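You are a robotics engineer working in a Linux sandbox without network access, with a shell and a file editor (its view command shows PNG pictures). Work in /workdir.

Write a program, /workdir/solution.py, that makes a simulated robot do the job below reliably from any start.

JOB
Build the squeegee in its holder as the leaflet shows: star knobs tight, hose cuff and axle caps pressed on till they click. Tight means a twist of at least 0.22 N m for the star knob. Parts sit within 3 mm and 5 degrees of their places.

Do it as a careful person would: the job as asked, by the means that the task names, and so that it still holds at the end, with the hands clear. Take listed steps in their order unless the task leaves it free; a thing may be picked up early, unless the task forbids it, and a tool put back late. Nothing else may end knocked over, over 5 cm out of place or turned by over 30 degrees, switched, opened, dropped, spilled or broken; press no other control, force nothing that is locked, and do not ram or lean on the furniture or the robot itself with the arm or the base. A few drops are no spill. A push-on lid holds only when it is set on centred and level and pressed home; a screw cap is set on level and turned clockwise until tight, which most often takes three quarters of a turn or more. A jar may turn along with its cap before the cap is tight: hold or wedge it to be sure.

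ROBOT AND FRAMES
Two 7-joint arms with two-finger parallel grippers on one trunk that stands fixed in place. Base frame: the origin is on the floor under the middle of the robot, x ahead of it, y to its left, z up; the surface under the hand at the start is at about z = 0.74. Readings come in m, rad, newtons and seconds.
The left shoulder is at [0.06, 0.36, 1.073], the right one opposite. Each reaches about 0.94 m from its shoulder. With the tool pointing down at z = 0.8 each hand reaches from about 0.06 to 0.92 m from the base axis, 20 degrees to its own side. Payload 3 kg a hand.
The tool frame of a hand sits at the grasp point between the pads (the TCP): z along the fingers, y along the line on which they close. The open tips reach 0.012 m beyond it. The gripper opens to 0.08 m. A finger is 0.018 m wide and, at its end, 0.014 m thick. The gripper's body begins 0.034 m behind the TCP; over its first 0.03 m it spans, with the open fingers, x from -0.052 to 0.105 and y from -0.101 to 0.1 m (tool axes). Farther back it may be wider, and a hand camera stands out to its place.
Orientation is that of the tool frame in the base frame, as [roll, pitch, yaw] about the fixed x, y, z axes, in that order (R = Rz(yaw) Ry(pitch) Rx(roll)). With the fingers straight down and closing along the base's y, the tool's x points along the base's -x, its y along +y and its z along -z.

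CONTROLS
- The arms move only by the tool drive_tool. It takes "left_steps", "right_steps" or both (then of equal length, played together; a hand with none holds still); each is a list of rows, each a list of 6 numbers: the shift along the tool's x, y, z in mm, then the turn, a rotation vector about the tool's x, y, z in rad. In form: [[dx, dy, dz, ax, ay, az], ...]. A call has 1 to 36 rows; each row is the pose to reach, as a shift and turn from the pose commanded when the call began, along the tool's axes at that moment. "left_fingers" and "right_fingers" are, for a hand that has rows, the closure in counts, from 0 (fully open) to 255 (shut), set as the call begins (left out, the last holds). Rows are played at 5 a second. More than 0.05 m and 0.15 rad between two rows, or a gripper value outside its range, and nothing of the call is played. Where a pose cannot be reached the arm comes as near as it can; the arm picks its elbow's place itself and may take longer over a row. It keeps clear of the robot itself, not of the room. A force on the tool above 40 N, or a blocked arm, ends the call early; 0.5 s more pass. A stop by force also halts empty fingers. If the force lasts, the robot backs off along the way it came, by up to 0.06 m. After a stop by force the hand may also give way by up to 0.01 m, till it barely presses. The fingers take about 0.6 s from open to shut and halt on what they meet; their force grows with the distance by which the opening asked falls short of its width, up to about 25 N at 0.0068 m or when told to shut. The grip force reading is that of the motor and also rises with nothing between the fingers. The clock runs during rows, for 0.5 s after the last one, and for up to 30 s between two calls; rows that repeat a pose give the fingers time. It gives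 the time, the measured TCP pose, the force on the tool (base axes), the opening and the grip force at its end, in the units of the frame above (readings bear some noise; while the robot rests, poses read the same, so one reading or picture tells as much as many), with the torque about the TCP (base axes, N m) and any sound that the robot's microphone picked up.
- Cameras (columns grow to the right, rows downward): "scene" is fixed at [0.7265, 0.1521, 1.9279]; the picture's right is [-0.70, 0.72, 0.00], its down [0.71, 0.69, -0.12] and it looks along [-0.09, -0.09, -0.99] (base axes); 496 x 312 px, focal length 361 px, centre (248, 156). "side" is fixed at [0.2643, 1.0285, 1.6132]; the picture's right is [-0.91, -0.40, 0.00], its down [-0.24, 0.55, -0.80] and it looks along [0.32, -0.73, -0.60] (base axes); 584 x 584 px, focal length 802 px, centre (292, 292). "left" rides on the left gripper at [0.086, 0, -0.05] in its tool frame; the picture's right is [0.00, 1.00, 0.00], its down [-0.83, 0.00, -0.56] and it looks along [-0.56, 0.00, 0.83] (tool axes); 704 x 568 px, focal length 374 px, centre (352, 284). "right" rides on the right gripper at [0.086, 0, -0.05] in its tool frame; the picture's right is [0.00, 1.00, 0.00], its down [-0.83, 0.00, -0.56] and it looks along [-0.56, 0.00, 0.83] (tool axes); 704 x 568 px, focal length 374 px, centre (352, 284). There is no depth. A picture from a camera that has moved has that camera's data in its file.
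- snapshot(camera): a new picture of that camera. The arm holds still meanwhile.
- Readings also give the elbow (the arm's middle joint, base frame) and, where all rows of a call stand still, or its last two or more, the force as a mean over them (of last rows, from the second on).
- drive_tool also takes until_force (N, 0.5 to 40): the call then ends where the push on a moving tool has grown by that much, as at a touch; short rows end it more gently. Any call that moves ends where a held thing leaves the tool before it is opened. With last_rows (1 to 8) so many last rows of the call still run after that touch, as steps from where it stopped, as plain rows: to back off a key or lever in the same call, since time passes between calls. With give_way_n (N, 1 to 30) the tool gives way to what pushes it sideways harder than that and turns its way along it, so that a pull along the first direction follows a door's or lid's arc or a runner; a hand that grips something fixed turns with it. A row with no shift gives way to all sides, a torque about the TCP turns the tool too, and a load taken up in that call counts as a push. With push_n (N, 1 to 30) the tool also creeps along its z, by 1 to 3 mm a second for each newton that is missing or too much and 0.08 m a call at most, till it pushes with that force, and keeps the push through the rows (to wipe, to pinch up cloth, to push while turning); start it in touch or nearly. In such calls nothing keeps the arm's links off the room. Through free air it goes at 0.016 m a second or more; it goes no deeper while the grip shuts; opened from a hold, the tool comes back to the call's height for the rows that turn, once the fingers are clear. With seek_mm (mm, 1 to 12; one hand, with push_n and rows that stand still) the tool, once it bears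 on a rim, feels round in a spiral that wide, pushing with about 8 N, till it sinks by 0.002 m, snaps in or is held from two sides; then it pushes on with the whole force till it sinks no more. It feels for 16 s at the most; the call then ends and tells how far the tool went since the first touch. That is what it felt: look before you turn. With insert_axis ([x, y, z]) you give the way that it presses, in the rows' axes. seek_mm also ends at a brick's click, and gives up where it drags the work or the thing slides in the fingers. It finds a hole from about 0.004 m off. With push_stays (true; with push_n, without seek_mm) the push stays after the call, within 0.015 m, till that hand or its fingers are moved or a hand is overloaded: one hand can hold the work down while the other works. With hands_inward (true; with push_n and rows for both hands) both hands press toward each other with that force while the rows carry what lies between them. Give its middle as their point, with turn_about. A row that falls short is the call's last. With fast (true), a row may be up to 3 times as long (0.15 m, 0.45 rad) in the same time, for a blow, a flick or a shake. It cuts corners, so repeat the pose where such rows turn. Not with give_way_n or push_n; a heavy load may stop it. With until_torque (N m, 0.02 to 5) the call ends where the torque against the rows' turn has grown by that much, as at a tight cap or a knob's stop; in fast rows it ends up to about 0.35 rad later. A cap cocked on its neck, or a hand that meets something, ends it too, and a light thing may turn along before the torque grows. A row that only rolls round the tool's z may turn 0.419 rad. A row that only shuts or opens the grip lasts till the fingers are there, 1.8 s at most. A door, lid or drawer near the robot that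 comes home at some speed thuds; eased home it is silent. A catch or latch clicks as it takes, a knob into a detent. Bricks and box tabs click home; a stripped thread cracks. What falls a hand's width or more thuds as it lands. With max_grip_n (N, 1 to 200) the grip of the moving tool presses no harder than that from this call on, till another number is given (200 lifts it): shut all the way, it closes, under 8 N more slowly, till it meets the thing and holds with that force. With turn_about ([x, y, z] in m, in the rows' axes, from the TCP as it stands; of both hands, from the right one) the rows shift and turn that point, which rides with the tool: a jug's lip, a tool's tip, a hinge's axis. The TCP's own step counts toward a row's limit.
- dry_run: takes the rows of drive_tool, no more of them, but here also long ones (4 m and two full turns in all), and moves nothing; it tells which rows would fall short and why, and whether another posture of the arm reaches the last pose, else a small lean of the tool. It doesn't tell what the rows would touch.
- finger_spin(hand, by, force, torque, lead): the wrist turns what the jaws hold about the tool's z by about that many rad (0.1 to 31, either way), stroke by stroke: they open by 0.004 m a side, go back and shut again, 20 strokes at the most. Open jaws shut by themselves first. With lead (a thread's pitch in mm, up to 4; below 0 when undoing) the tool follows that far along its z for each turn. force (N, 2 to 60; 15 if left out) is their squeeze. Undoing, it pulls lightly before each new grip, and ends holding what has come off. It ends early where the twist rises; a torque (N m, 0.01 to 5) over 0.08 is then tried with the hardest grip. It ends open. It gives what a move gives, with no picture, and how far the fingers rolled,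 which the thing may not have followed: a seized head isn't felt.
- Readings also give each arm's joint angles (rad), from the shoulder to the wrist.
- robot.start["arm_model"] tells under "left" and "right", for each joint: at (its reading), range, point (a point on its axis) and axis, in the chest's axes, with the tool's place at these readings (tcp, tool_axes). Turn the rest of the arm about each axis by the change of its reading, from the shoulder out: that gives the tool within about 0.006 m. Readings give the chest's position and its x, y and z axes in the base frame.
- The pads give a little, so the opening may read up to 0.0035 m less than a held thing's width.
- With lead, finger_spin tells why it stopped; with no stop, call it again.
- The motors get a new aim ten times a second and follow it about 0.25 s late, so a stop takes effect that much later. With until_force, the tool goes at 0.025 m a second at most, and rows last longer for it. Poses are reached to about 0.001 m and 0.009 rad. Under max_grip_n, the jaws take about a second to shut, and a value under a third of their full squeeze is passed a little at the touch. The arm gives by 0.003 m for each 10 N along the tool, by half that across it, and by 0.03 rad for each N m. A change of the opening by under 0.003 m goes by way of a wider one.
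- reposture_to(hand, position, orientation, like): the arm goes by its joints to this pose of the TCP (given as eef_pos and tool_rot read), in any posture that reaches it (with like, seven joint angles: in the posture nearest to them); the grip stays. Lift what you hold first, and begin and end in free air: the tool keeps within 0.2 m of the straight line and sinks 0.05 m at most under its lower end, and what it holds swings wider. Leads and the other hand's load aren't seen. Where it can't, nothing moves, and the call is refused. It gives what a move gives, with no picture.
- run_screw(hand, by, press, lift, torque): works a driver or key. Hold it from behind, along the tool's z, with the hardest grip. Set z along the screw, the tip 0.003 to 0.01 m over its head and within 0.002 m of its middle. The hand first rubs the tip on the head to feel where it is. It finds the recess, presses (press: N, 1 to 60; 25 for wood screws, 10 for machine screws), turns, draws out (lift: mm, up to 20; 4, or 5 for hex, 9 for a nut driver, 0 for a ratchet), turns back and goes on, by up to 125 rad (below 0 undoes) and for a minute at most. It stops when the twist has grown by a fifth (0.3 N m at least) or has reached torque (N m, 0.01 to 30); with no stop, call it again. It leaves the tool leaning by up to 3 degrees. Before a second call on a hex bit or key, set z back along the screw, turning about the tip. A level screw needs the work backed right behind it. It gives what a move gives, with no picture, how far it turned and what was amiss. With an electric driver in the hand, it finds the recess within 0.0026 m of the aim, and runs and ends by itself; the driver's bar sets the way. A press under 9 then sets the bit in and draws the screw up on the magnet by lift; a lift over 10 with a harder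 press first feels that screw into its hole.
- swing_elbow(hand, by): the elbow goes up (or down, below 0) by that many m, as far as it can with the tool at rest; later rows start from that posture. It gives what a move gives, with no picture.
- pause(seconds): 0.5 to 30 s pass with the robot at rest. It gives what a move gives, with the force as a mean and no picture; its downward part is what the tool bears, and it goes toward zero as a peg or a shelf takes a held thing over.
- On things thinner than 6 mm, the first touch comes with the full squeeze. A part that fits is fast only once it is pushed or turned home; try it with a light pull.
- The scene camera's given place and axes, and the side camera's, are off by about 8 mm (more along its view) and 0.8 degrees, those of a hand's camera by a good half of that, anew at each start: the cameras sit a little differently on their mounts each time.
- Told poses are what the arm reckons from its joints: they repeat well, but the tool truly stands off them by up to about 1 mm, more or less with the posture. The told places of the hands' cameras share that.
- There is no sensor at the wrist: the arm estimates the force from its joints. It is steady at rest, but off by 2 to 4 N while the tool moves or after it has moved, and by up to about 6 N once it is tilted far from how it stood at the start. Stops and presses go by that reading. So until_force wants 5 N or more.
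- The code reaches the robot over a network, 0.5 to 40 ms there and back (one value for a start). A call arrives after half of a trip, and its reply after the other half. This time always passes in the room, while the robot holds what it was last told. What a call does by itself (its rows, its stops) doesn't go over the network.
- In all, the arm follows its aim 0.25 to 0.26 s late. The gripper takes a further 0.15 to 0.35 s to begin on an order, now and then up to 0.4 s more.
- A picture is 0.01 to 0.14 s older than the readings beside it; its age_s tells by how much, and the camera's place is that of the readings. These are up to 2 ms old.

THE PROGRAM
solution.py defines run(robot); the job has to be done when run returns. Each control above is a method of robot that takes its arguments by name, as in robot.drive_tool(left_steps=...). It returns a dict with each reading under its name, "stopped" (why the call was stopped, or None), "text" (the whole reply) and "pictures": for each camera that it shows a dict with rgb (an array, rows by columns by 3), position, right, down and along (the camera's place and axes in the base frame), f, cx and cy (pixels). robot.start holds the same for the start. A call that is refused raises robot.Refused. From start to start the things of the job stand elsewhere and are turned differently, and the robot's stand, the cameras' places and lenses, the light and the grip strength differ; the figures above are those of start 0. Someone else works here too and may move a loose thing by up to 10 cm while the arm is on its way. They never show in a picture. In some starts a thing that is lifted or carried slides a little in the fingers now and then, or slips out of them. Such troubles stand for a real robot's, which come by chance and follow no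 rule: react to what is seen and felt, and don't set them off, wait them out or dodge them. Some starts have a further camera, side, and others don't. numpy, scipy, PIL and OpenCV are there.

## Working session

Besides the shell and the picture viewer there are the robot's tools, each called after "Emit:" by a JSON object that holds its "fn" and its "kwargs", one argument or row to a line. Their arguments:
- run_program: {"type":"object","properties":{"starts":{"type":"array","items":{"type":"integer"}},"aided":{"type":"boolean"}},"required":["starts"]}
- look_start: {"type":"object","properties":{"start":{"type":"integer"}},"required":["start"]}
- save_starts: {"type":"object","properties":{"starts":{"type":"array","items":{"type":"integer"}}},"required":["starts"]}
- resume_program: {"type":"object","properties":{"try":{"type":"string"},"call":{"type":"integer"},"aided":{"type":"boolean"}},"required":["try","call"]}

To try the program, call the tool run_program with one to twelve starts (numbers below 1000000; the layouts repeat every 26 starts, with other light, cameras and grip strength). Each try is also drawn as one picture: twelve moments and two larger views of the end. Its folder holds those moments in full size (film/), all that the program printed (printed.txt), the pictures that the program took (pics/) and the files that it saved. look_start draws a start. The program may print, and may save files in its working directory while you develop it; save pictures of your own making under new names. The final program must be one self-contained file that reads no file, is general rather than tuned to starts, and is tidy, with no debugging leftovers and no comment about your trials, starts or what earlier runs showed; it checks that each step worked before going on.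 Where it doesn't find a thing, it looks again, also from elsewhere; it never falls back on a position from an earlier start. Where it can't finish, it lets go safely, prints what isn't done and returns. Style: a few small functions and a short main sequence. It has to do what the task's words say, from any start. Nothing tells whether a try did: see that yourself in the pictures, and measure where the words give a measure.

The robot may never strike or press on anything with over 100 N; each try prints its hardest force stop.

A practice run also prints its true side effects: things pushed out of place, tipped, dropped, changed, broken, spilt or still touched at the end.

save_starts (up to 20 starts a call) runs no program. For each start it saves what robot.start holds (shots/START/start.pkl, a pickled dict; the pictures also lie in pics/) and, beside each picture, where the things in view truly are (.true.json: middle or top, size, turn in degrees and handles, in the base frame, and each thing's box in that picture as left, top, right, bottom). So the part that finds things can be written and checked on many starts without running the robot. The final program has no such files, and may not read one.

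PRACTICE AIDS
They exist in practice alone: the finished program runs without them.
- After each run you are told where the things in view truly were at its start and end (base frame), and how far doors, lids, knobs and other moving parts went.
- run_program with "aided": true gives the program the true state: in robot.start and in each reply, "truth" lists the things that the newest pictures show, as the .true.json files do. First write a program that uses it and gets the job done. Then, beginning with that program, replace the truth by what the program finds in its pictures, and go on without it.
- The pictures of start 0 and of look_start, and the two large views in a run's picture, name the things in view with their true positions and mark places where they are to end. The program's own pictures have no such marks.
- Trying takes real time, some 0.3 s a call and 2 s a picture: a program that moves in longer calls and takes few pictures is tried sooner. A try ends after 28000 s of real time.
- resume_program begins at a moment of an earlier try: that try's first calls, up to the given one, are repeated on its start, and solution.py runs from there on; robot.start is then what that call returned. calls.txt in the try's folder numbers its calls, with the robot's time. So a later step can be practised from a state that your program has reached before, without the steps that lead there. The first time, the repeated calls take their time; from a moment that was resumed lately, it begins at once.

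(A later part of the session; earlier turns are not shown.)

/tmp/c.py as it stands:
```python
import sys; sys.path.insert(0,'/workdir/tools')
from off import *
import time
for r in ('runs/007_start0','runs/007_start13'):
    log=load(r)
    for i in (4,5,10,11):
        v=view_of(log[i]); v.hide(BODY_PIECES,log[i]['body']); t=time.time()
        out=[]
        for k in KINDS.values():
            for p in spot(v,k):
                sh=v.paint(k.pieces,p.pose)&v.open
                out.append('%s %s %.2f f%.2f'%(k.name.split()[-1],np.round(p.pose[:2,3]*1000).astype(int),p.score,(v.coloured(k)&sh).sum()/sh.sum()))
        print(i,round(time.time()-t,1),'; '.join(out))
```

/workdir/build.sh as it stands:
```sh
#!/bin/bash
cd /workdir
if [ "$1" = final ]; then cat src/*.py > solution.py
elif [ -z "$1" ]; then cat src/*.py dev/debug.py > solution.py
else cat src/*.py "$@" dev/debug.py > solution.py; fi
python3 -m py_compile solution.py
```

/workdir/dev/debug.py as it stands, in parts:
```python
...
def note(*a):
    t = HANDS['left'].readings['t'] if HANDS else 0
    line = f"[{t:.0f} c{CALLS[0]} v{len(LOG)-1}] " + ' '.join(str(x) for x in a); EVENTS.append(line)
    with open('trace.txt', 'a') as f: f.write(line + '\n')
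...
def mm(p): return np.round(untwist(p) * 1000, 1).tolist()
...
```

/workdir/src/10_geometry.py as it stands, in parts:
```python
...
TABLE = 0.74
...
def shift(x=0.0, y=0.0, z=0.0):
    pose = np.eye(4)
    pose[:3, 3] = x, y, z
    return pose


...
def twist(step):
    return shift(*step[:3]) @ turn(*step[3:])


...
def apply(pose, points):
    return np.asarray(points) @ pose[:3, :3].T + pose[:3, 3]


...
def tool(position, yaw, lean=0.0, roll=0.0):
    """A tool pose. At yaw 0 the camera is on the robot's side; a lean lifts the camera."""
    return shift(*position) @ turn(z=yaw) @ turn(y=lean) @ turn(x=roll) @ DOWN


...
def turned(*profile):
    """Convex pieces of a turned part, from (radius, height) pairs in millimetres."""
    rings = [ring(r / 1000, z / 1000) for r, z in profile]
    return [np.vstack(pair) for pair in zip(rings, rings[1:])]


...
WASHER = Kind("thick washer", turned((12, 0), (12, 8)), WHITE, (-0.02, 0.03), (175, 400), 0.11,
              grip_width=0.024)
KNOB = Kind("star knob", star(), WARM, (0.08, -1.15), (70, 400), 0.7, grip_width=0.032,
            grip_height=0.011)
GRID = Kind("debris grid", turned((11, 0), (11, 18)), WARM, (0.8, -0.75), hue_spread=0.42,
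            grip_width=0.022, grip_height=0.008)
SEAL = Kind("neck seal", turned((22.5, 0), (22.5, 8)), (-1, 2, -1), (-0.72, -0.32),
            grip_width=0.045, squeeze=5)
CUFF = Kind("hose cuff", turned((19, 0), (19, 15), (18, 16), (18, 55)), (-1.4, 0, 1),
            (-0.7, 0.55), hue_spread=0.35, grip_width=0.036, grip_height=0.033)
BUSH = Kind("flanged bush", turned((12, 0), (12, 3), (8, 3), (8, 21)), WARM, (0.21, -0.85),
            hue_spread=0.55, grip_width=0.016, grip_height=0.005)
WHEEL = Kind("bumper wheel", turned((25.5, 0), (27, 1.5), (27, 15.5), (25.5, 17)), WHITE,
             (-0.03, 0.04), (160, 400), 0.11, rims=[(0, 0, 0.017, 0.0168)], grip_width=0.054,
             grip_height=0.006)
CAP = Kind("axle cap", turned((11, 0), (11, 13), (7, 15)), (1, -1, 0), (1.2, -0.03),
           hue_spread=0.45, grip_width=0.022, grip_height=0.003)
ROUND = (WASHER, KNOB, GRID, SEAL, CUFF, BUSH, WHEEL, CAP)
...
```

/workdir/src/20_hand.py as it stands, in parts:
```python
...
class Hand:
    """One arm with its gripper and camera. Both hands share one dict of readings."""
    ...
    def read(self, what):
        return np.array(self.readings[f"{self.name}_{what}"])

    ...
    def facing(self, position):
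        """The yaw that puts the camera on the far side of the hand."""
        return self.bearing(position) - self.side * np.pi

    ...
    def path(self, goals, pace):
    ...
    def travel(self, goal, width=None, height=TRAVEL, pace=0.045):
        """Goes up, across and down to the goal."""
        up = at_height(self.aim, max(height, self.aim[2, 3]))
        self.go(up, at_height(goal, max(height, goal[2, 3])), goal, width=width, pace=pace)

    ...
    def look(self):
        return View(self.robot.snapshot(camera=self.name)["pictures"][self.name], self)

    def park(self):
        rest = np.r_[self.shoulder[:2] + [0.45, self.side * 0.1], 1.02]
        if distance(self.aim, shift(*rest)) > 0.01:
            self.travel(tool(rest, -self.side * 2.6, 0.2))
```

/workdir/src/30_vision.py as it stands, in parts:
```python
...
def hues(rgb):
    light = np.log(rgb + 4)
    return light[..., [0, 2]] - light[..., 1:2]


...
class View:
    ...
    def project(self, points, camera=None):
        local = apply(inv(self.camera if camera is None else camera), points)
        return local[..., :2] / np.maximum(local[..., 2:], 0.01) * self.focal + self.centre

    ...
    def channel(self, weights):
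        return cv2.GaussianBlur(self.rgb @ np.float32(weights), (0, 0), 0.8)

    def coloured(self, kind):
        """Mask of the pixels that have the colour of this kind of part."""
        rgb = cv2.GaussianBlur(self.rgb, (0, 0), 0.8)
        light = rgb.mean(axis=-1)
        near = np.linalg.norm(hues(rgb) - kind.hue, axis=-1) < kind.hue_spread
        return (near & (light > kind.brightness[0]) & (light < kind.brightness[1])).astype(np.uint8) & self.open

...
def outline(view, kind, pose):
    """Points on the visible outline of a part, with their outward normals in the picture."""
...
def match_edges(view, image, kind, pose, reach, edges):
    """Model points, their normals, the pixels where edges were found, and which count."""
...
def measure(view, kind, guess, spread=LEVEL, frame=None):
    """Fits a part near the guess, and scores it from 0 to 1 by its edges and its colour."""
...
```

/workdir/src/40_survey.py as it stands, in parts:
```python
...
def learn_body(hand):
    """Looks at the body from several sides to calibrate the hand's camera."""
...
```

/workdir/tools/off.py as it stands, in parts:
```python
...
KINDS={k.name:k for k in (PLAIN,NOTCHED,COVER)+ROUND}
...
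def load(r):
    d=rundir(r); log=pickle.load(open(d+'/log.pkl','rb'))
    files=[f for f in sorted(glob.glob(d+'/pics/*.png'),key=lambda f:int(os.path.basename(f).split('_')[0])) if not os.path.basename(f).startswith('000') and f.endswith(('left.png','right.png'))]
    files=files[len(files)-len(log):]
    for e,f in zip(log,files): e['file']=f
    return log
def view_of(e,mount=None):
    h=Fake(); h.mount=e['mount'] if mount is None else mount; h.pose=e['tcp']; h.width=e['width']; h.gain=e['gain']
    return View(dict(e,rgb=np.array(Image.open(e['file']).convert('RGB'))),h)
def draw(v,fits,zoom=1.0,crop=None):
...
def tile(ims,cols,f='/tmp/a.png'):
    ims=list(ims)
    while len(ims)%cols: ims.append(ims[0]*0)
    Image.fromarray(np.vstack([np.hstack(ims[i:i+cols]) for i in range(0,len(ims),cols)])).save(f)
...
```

View /tmp/a.png

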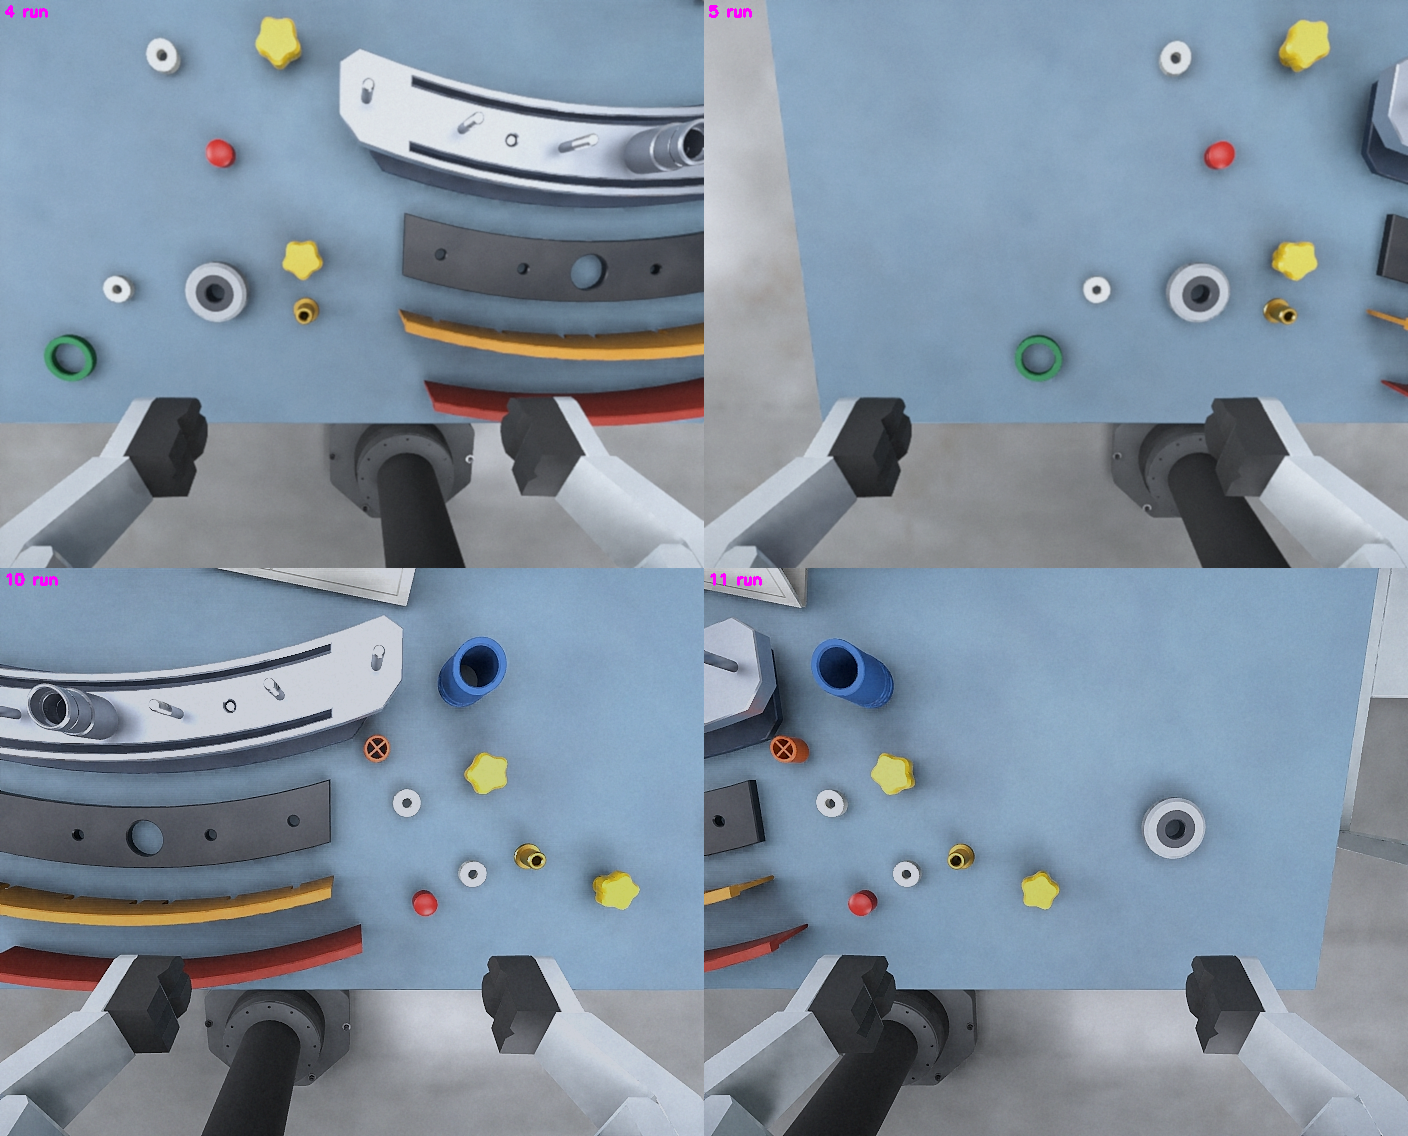

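```bash
cd /workdir && python3 - <<'E'
s=open('src/30_vision.py').read()
s=s.replace('''        light = rgb.mean(axis=-1)
        near = np.linalg.norm(hues(rgb) - kind.hue, axis=-1) < kind.hue_spread
''','''        light, hue, wanted = rgb.mean(axis=-1), hues(rgb) @ [1, 1j], complex(*kind.hue)
        if abs(wanted) < 0.2:
            near = abs(hue - wanted) < kind.hue_spread
        else:
            near = (abs(hue) > 0.55 * abs(wanted)) & (abs(np.angle(hue / wanted)) < kind.hue_spread)
''')
open('src/30_vision.py','w').write(s)
s=open('src/10_geometry.py').read()
s=s.replace("(0.08, -1.15), (70, 400), 0.7,","(0.08, -1.0), (70, 400), 0.3,")
s=s.replace("hue_spread=0.42,\n            grip_width","fill=0.45,\n            grip_width")
s=s.replace("(-0.72, -0.32),\n            grip_width","(-0.72, -0.32), hue_spread=0.45, fill=0.45,\n            grip_width")
s=s.replace("(-0.7, 0.55), hue_spread=0.35,","(-0.7, 0.55),")
s=s.replace("            hue_spread=0.55, grip_width=0.016","            grip_width=0.016")
s=s.replace("           hue_spread=0.45, grip_width=0.022, grip_height=0.003","           grip_width=0.022, grip_height=0.003")
s=s.replace("(160, 400), 0.11, rims","(150, 400), 0.12, 0.45, rims")
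open('src/10_geometry.py','w').write(s)
E
python3 /tmp/c.py
```

```text
4 2.5 cover [708 -10] 0.67 f0.82; washer [689 377] 0.59 f0.68; washer [882 317] 0.69 f0.71; knob [719 206] 0.63 f0.85; knob [887 221] 0.73 f0.81; seal [622 430] 0.47 f0.59; bush [669 206] 0.72 f0.66; wheel [688 285] 0.59 f0.54; cap [807 275] 0.51 f0.72
5 2.2 washer [689 376] 0.71 f0.78; washer [882 317] 0.71 f0.74; knob [719 207] 0.52 f0.82; knob [887 221] 0.52 f0.81; seal [620 430] 0.47 f0.54; wheel [688 285] 0.47 f0.55
10 2.6 strip [644 -69] 0.53 f0.63; cover [709 -88] 0.78 f0.83; washer [ 672 -349] 0.76 f0.70; washer [ 737 -287] 0.88 f0.79; knob [ 660 -474] 0.53 f0.80; knob [ 763 -352] 0.46 f0.34; cuff [ 838 -330] 0.49 f0.77; bush [ 688 -400] 0.61 f0.59; cap [ 644 -306] 0.60 f0.72
11 2.4 washer [ 673 -349] 0.46 f0.64; washer [ 738 -287] 0.63 f0.64; knob [ 661 -473] 0.61 f0.82; grid [ 785 -258] 0.74 f0.54; bush [ 689 -400] 0.65 f0.56; wheel [ 715 -593] 0.76 f0.56; cap [ 645 -306] 0.68 f0.71
4 2.7 cover [780  58] 0.57 f0.77; washer [728 394] 0.65 f0.66; washer [847 213] 0.71 f0.75; knob [652 217] 0.52 f0.84; knob [730 452] 0.56 f0.77; wheel [735 265] 0.79 f0.55; cap [737 343] 0.69 f0.68
5 2.0 washer [726 394] 0.94 f0.79; washer [846 214] 0.89 f0.79; knob [729 451] 0.69 f0.86; seal [833 361] 0.67 f0.57; wheel [733 265] 0.56 f0.55; cap [735 343] 0.73 f0.78
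10 2.4 strip [651 -35] 0.54 f0.67; washer [ 830 -414] 0.83 f0.77; washer [ 868 -271] 0.65 f0.73; grid [ 649 -254] 0.47 f0.50; wheel [ 781 -312] 0.55 f0.60; cap [ 648 -312] 0.68 f0.70
11 2.2 washer [ 829 -412] 0.88 f0.79; washer [ 866 -269] 0.69 f0.67; knob [ 765 -202] 0.52 f0.75; grid [ 648 -254] 0.61 f0.60; bush [ 697 -413] 0.57 f0.61; wheel [ 779 -311] 0.71 f0.55; cap [ 647 -312] 0.70 f0.67
```

```bash
cd /workdir && cat > dev/t2.py <<'E'


def run(robot):
    readings = dict(robot.start)
    hands = [Hand(robot, n, readings) for n in ("left", "right")]
    hands[1].park()
    spots = {'left': [(CAP, 807, 275), (SEAL, 621, 430), (WHEEL, 688, 285), (KNOB, 719, 206), (BUSH, 669, 206), (WASHER, 689, 377)], 'right': [(CUFF, 838, -330), (GRID, 785, -258), (KNOB, 661, -474), (CAP, 645, -306)]}
    for hand in hands:
        learn_body(hand)
        print(hand.name, np.round(hand.mount * 1000, 1), mm(hand.body))
        for kind, x, y in spots[hand.name]:
            p = np.array([x / 1000, y / 1000, TABLE + kind.height + 0.04])
            hand.travel(tool(p, hand.facing(p), 0.3), height=0.88)
            note(kind.name, measure(hand.look(), kind, shift(p[0], p[1], TABLE)).score)
            if kind in (CAP, KNOB, CUFF, BUSH):
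                hand.travel(tool(p + [0, 0, -0.01 * (kind is CUFF)], hand.facing(p) + hand.side * 1.57, 0.0), height=0.86)
                note(kind.name, measure(hand.look(), kind, shift(p[0], p[1], TABLE)).score)
        hand.park()
E
./build.sh dev/t2.py
```

```text
(no output)
```

Emit:
{"fn": "run_program", "kwargs": {
  "starts": [0]
}}

```text
start 0: the program ran to its end; ended at 121 s after 54 calls; force stops 0; side effects: none; picture: runs/008_start0/film.png
truly, at the start (base frame, m): notched rubber strip middle [0.657, -0.05, 0.764], turned -90.0 degrees; plain rubber strip middle [0.597, -0.077, 0.764], turned -86.0 degrees; clamp cover middle [0.72, -0.05, 0.744], turned -90.0 degrees; thick washer middle [0.884, 0.318, 0.744], turned 49.0 degrees; thick washer middle [0.691, 0.377, 0.744], turned 38.0 degrees; thick washer middle [0.739, -0.286, 0.744], turned 111.0 degrees; thick washer middle [0.674, -0.349, 0.744], turned 84.0 degrees; flanged bush middle [0.67, 0.206, 0.75], turned 164.0 degrees; bumper wheel middle [0.689, 0.285, 0.748], turned 15.0 degrees; flanged bush middle [0.69, -0.4, 0.75], turned 142.0 degrees; bumper wheel middle [0.717, -0.593, 0.748], turned -27.0 degrees; neck seal middle [0.623, 0.431, 0.744], turned 15.0 degrees; debris grid middle [0.785, -0.259, 0.749], turned 41.0 degrees; star knob middle [0.721, 0.207, 0.753], turned -178.0 degrees; star knob middle [0.889, 0.221, 0.753], turned 33.0 degrees; star knob middle [0.765, -0.351, 0.753], turned -51.0 degrees
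truly, at the end (base frame, m): notched rubber strip middle [0.657, -0.05, 0.764], turned -90.0 degrees; plain rubber strip middle [0.597, -0.077, 0.764], turned -86.0 degrees; clamp cover middle [0.72, -0.05, 0.744], turned -90.0 degrees; thick washer middle [0.884, 0.318, 0.744], turned 49.0 degrees; thick washer middle [0.691, 0.377, 0.744], turned 38.0 degrees; thick washer middle [0.739, -0.286, 0.744], turned 111.0 degrees; thick washer middle [0.674, -0.349, 0.744], turned 84.0 degrees; flanged bush middle [0.67, 0.206, 0.75], turned 164.0 degrees; bumper wheel middle [0.619, 0.309, 0.748], turned 27.0 degrees; flanged bush middle [0.69, -0.4, 0.75], turned 142.0 degrees; bumper wheel middle [0.717, -0.593, 0.748], turned -27.0 degrees; neck seal middle [0.623, 0.431, 0.744], turned 15.0 degrees; debris grid middle [0.785, -0.259, 0.749], turned 41.0 degrees; star knob middle [0.721, 0.207, 0.753], turned -178.0 degrees; star knob middle [0.889, 0.221, 0.753], turned 33.0 degrees; star knob middle [0.765, -0.351, 0.753], turned -51.0 degrees
left [-1.7  1.9  0.5 -5.3  9.2 -4. ] [804.2, -50.0, 790.7, 0.0, -0.0, -0.9]
right [ 3.9  4.3  0.6 -1.2 -1.  -1.8] [804.5, -50.5, 791.6, -0.0, -0.0, 0.6]
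real s 99 cpu 7
```

```bash
cd /workdir && grep -v "^\[[0-9 cv-]*\] [lr] " runs/008_start0/trace.txt | grep -v "fit" | tr '\n' ';'; SZ=380 python3 tools/off.py 8 4 2.2 4:13 17:24
```

```text
[33 c13 v4] axle cap 0.6283185840707964;[37 c15 v5] axle cap 0.6161616161616161;[42 c17 v6] neck seal 0.6666666666666666;[45 c19 v7] bumper wheel 0.0;[47 c21 v8] star knob 0.33043478260869563;[52 c23 v9] star knob 0.25396825396825395;[56 c25 v10] flanged bush 0.38965752379182655;[61 c27 v11] flanged bush 0.3917525773195876;[65 c29 v12] thick washer 0.7714285714285715;[91 c41 v17] hose cuff 0.19607843137254902;[95 c43 v18] hose cuff 0.16169556672710889;[100 c45 v19] debris grid 0.4033106349997232;[103 c47 v20] star knob 0.49514563106796117;[108 c49 v21] star knob 0.45;[113 c51 v22] axle cap 0.6607142857142857;[117 c53 v23] axle cap 0.48484848484848486;
```

View /tmp/a.png

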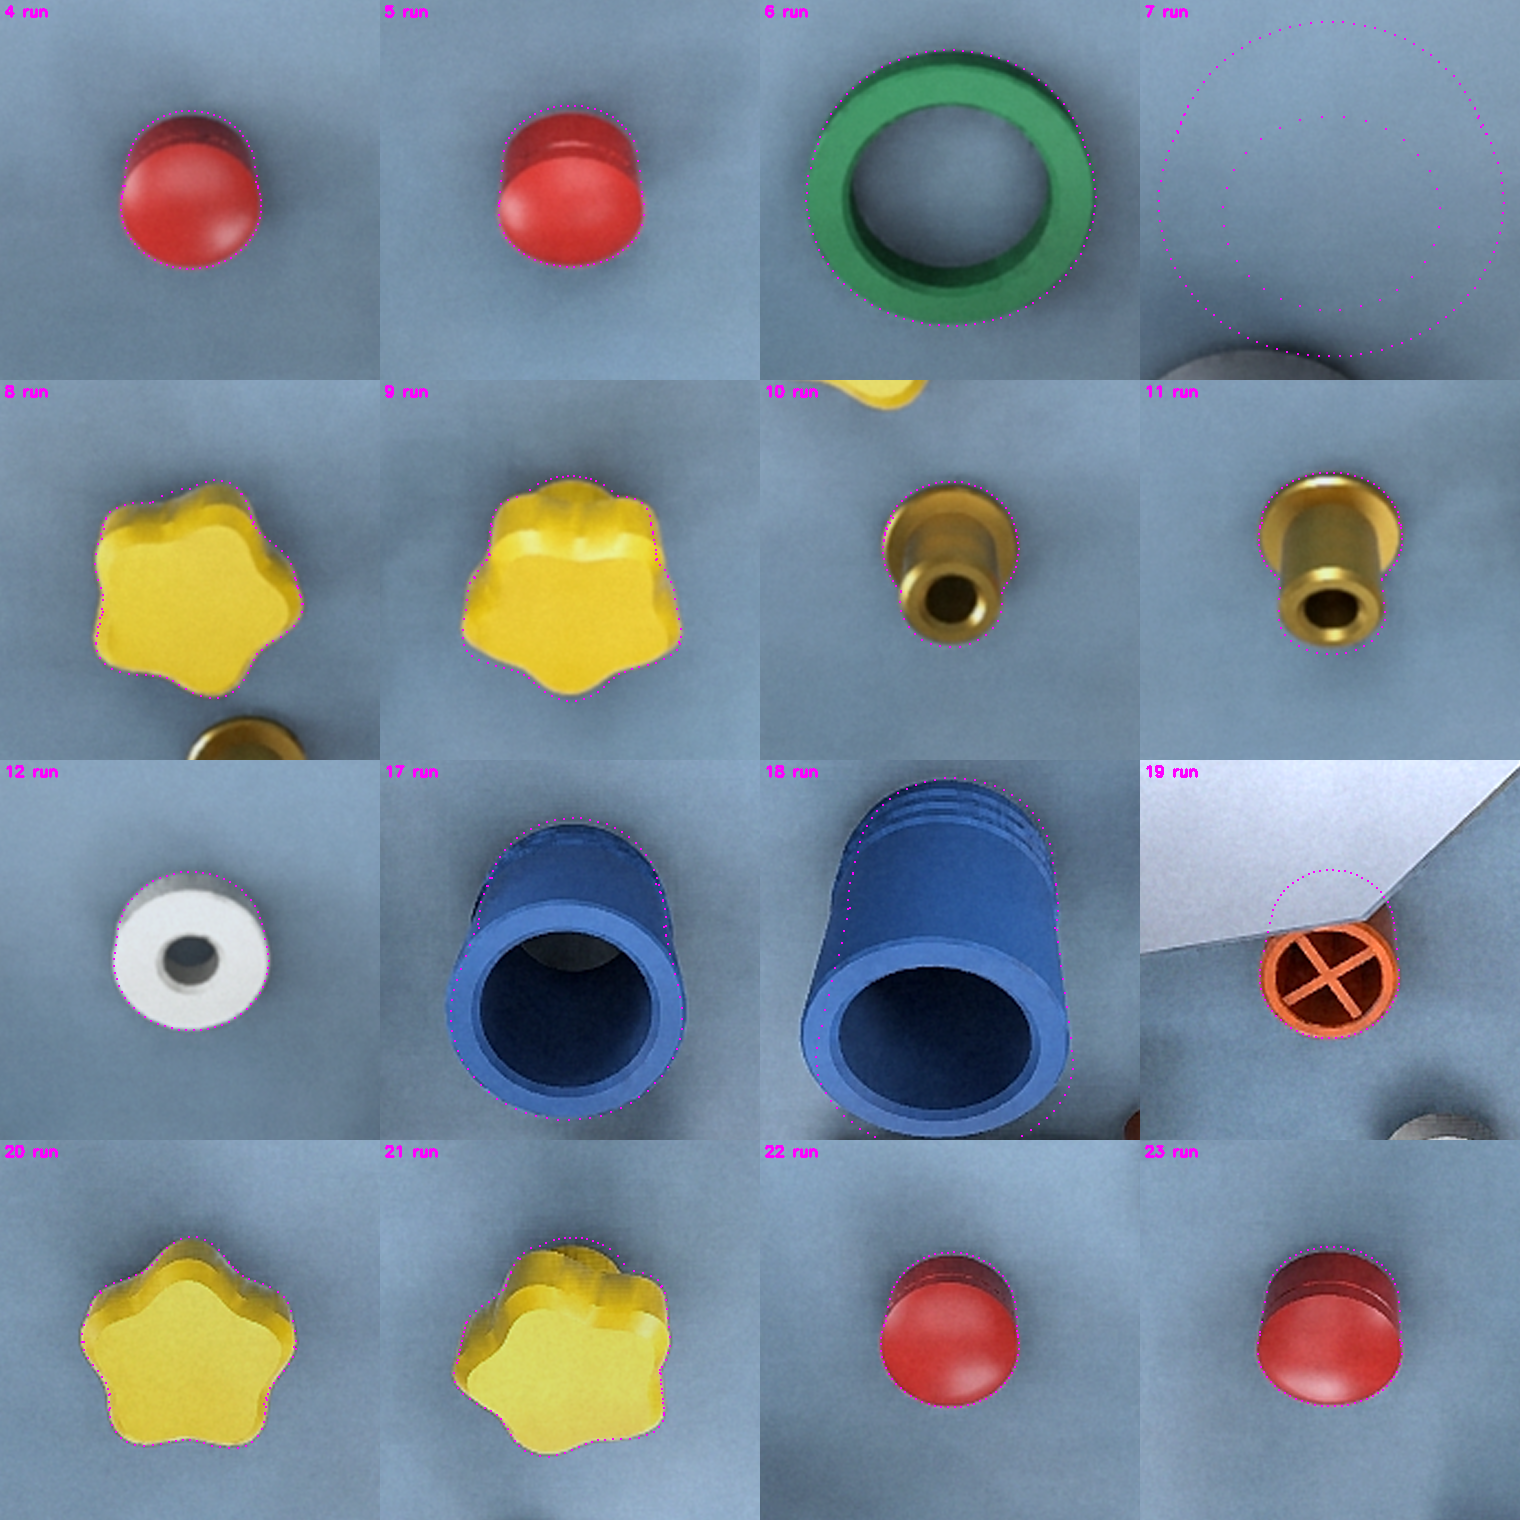

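```bash
cd /workdir && cat > /tmp/c.py <<'E'
import sys; sys.path.insert(0,'/workdir/tools')
from off import *
from scipy.spatial import cKDTree
import dataclasses
log=load(8)
def star2(r,a,b,lo,hi,ch,hub,cl):
    ang=np.linspace(0,2*np.pi,40,endpoint=False)
    def rg(d,z):
        R=(r-d+a*np.cos(5*ang)+b*np.cos(10*ang))/1000; return np.c_[R*np.cos(ang),R*np.sin(ang),np.full(40,z/1000)]
    rs=[rg(cl,lo),rg(0,lo+cl),rg(0,hi),rg(ch,26)]
    return [np.array([q[j] for q in rs for j in (i-1,i)]+[(0,0,lo/1000),(0,0,.026)]) for i in range(40)]+turned((hub-1,0),(hub,1),(hub,lo))
M={'cap':(CAP,[(4,5),(22,23)],lambda p:turned((p[0]-.7,0),(p[0],.7),(p[0],p[1]),(p[2],p[3]),(0.5,p[3]+.7)),[10.7,13,7,14.5]),
 'knob':(KNOB,[(8,9),(20,21)],lambda p:star2(*p),[15.5,2,0,13,24,2,10,1]),
 'cuff':(CUFF,[(17,18)],lambda p:turned((p[0]-1,0),(p[0],1),(p[0],14),(p[1],15),(p[1],p[2]-1),(p[1]-1,p[2])),[19,18.5,52]),
 'bush':(BUSH,[(10,11)],lambda p:turned((p[0]-.5,0),(p[0],.5),(p[0],p[1]),(p[2],p[1]+.1),(p[2],21-p[3]),(p[2]-p[3],21)),[12,2.5,8,1]),
 'washer':(WASHER,[(12,)],lambda p:turned((p[0]-p[1],0),(p[0],p[1]),(p[0],8-p[1]),(p[0]-p[1],8)),[12,.5]),
 'seal':(SEAL,[(6,)],lambda p:turned((p[0]-p[1],0),(p[0],p[1]),(p[0],8-p[1]),(p[0]-p[1],8)),[22.5,.5])}
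ims=[]
for name,(K,groups,mk,p0) in M.items():
    views={i:view_of(log[i]) for g in groups for i in g}
    poses=[measure(views[g[0]],K,log[g[0]]['fits'][0][1]).pose for g in groups]
    n=len(p0); x=np.r_[p0,np.zeros(4*len(groups))]
    def P(x,j): d=x[n+4*j:n+4*j+4]; return poses[j]@twist([d[0]/1000,d[1]/1000,d[2]/1000,0,0,d[3]/20])
    for reach in (7,4,3):
        k=dataclasses.replace(K,pieces=mk(x[:n])); E={}
        for j,g in enumerate(groups):
            for i in g:
                v=views[i]; a,b,f,c=match_edges(v,v.channel(K.contrast),k,P(x,j),reach,outline); E[i]=f[c]
        def res(x):
            k=dataclasses.replace(K,pieces=mk(x[:n])); out=[(x[:n]-p0)*.5,x[n+2::4]*6,x[n+3::4]*.1]
            for j,g in enumerate(groups):
                for i in g:
                    v=views[i]; pts,nr=outline(v,k,P(x,j)); uv=v.project(apply(P(x,j),pts)); _,ii=cKDTree(uv).query(E[i]); out.append(np.sum((E[i]-uv[ii])*nr[ii],axis=1))
            return np.concatenate(out)
        for it in range(4):
            r=res(x); J=np.array([(res(x+d)-res(x-d))/.3 for d in .15*np.eye(len(x))]).T; w=1/(1+r**2); w[:n+2*len(groups)]=1
            x=x-np.linalg.solve((J.T*w)@J+.01*np.eye(len(x)),(J.T*w)@r)
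    print(name,np.round(x,2),'rms',np.round(np.median(abs(res(x))),2))
    KINDS[K.name]=dataclasses.replace(K,pieces=mk(x[:n]))
    for j,g in enumerate(groups):
        for i in g:
            if name in('knob','cuff','cap','bush'): ims.append(draw(views[i],[(K.name,P(x,j))],2.2,(*views[i].project(apply(P(x,j),[0,0,K.height/2])),380)))
tile(ims,4)
E
python3 /tmp/c.py
```

```text
cap [10.95 12.38  7.   14.5  -0.59  0.07 -0.16 -0.8  -0.05 -0.01  0.37  1.2 ] rms 0.17
knob [15.73  1.73  0.02 13.83 24.09  1.97  9.15  0.85 -0.22 -0.06 -0.21 -0.47  0.53 -0.13  0.15 -0.46] rms 0.22
cuff [19.72 19.55 50.8  -1.4   0.3   0.17  0.85] rms 0.28
bush [11.84  2.44  7.92  1.41 -0.27  0.06  0.04 -0.19] rms 0.22
washer [12.15  0.69 -0.2  -0.    0.   -0.52] rms 0.08
seal [22.64  0.76 -0.28 -0.03  0.   -0.28] rms 0.11
```

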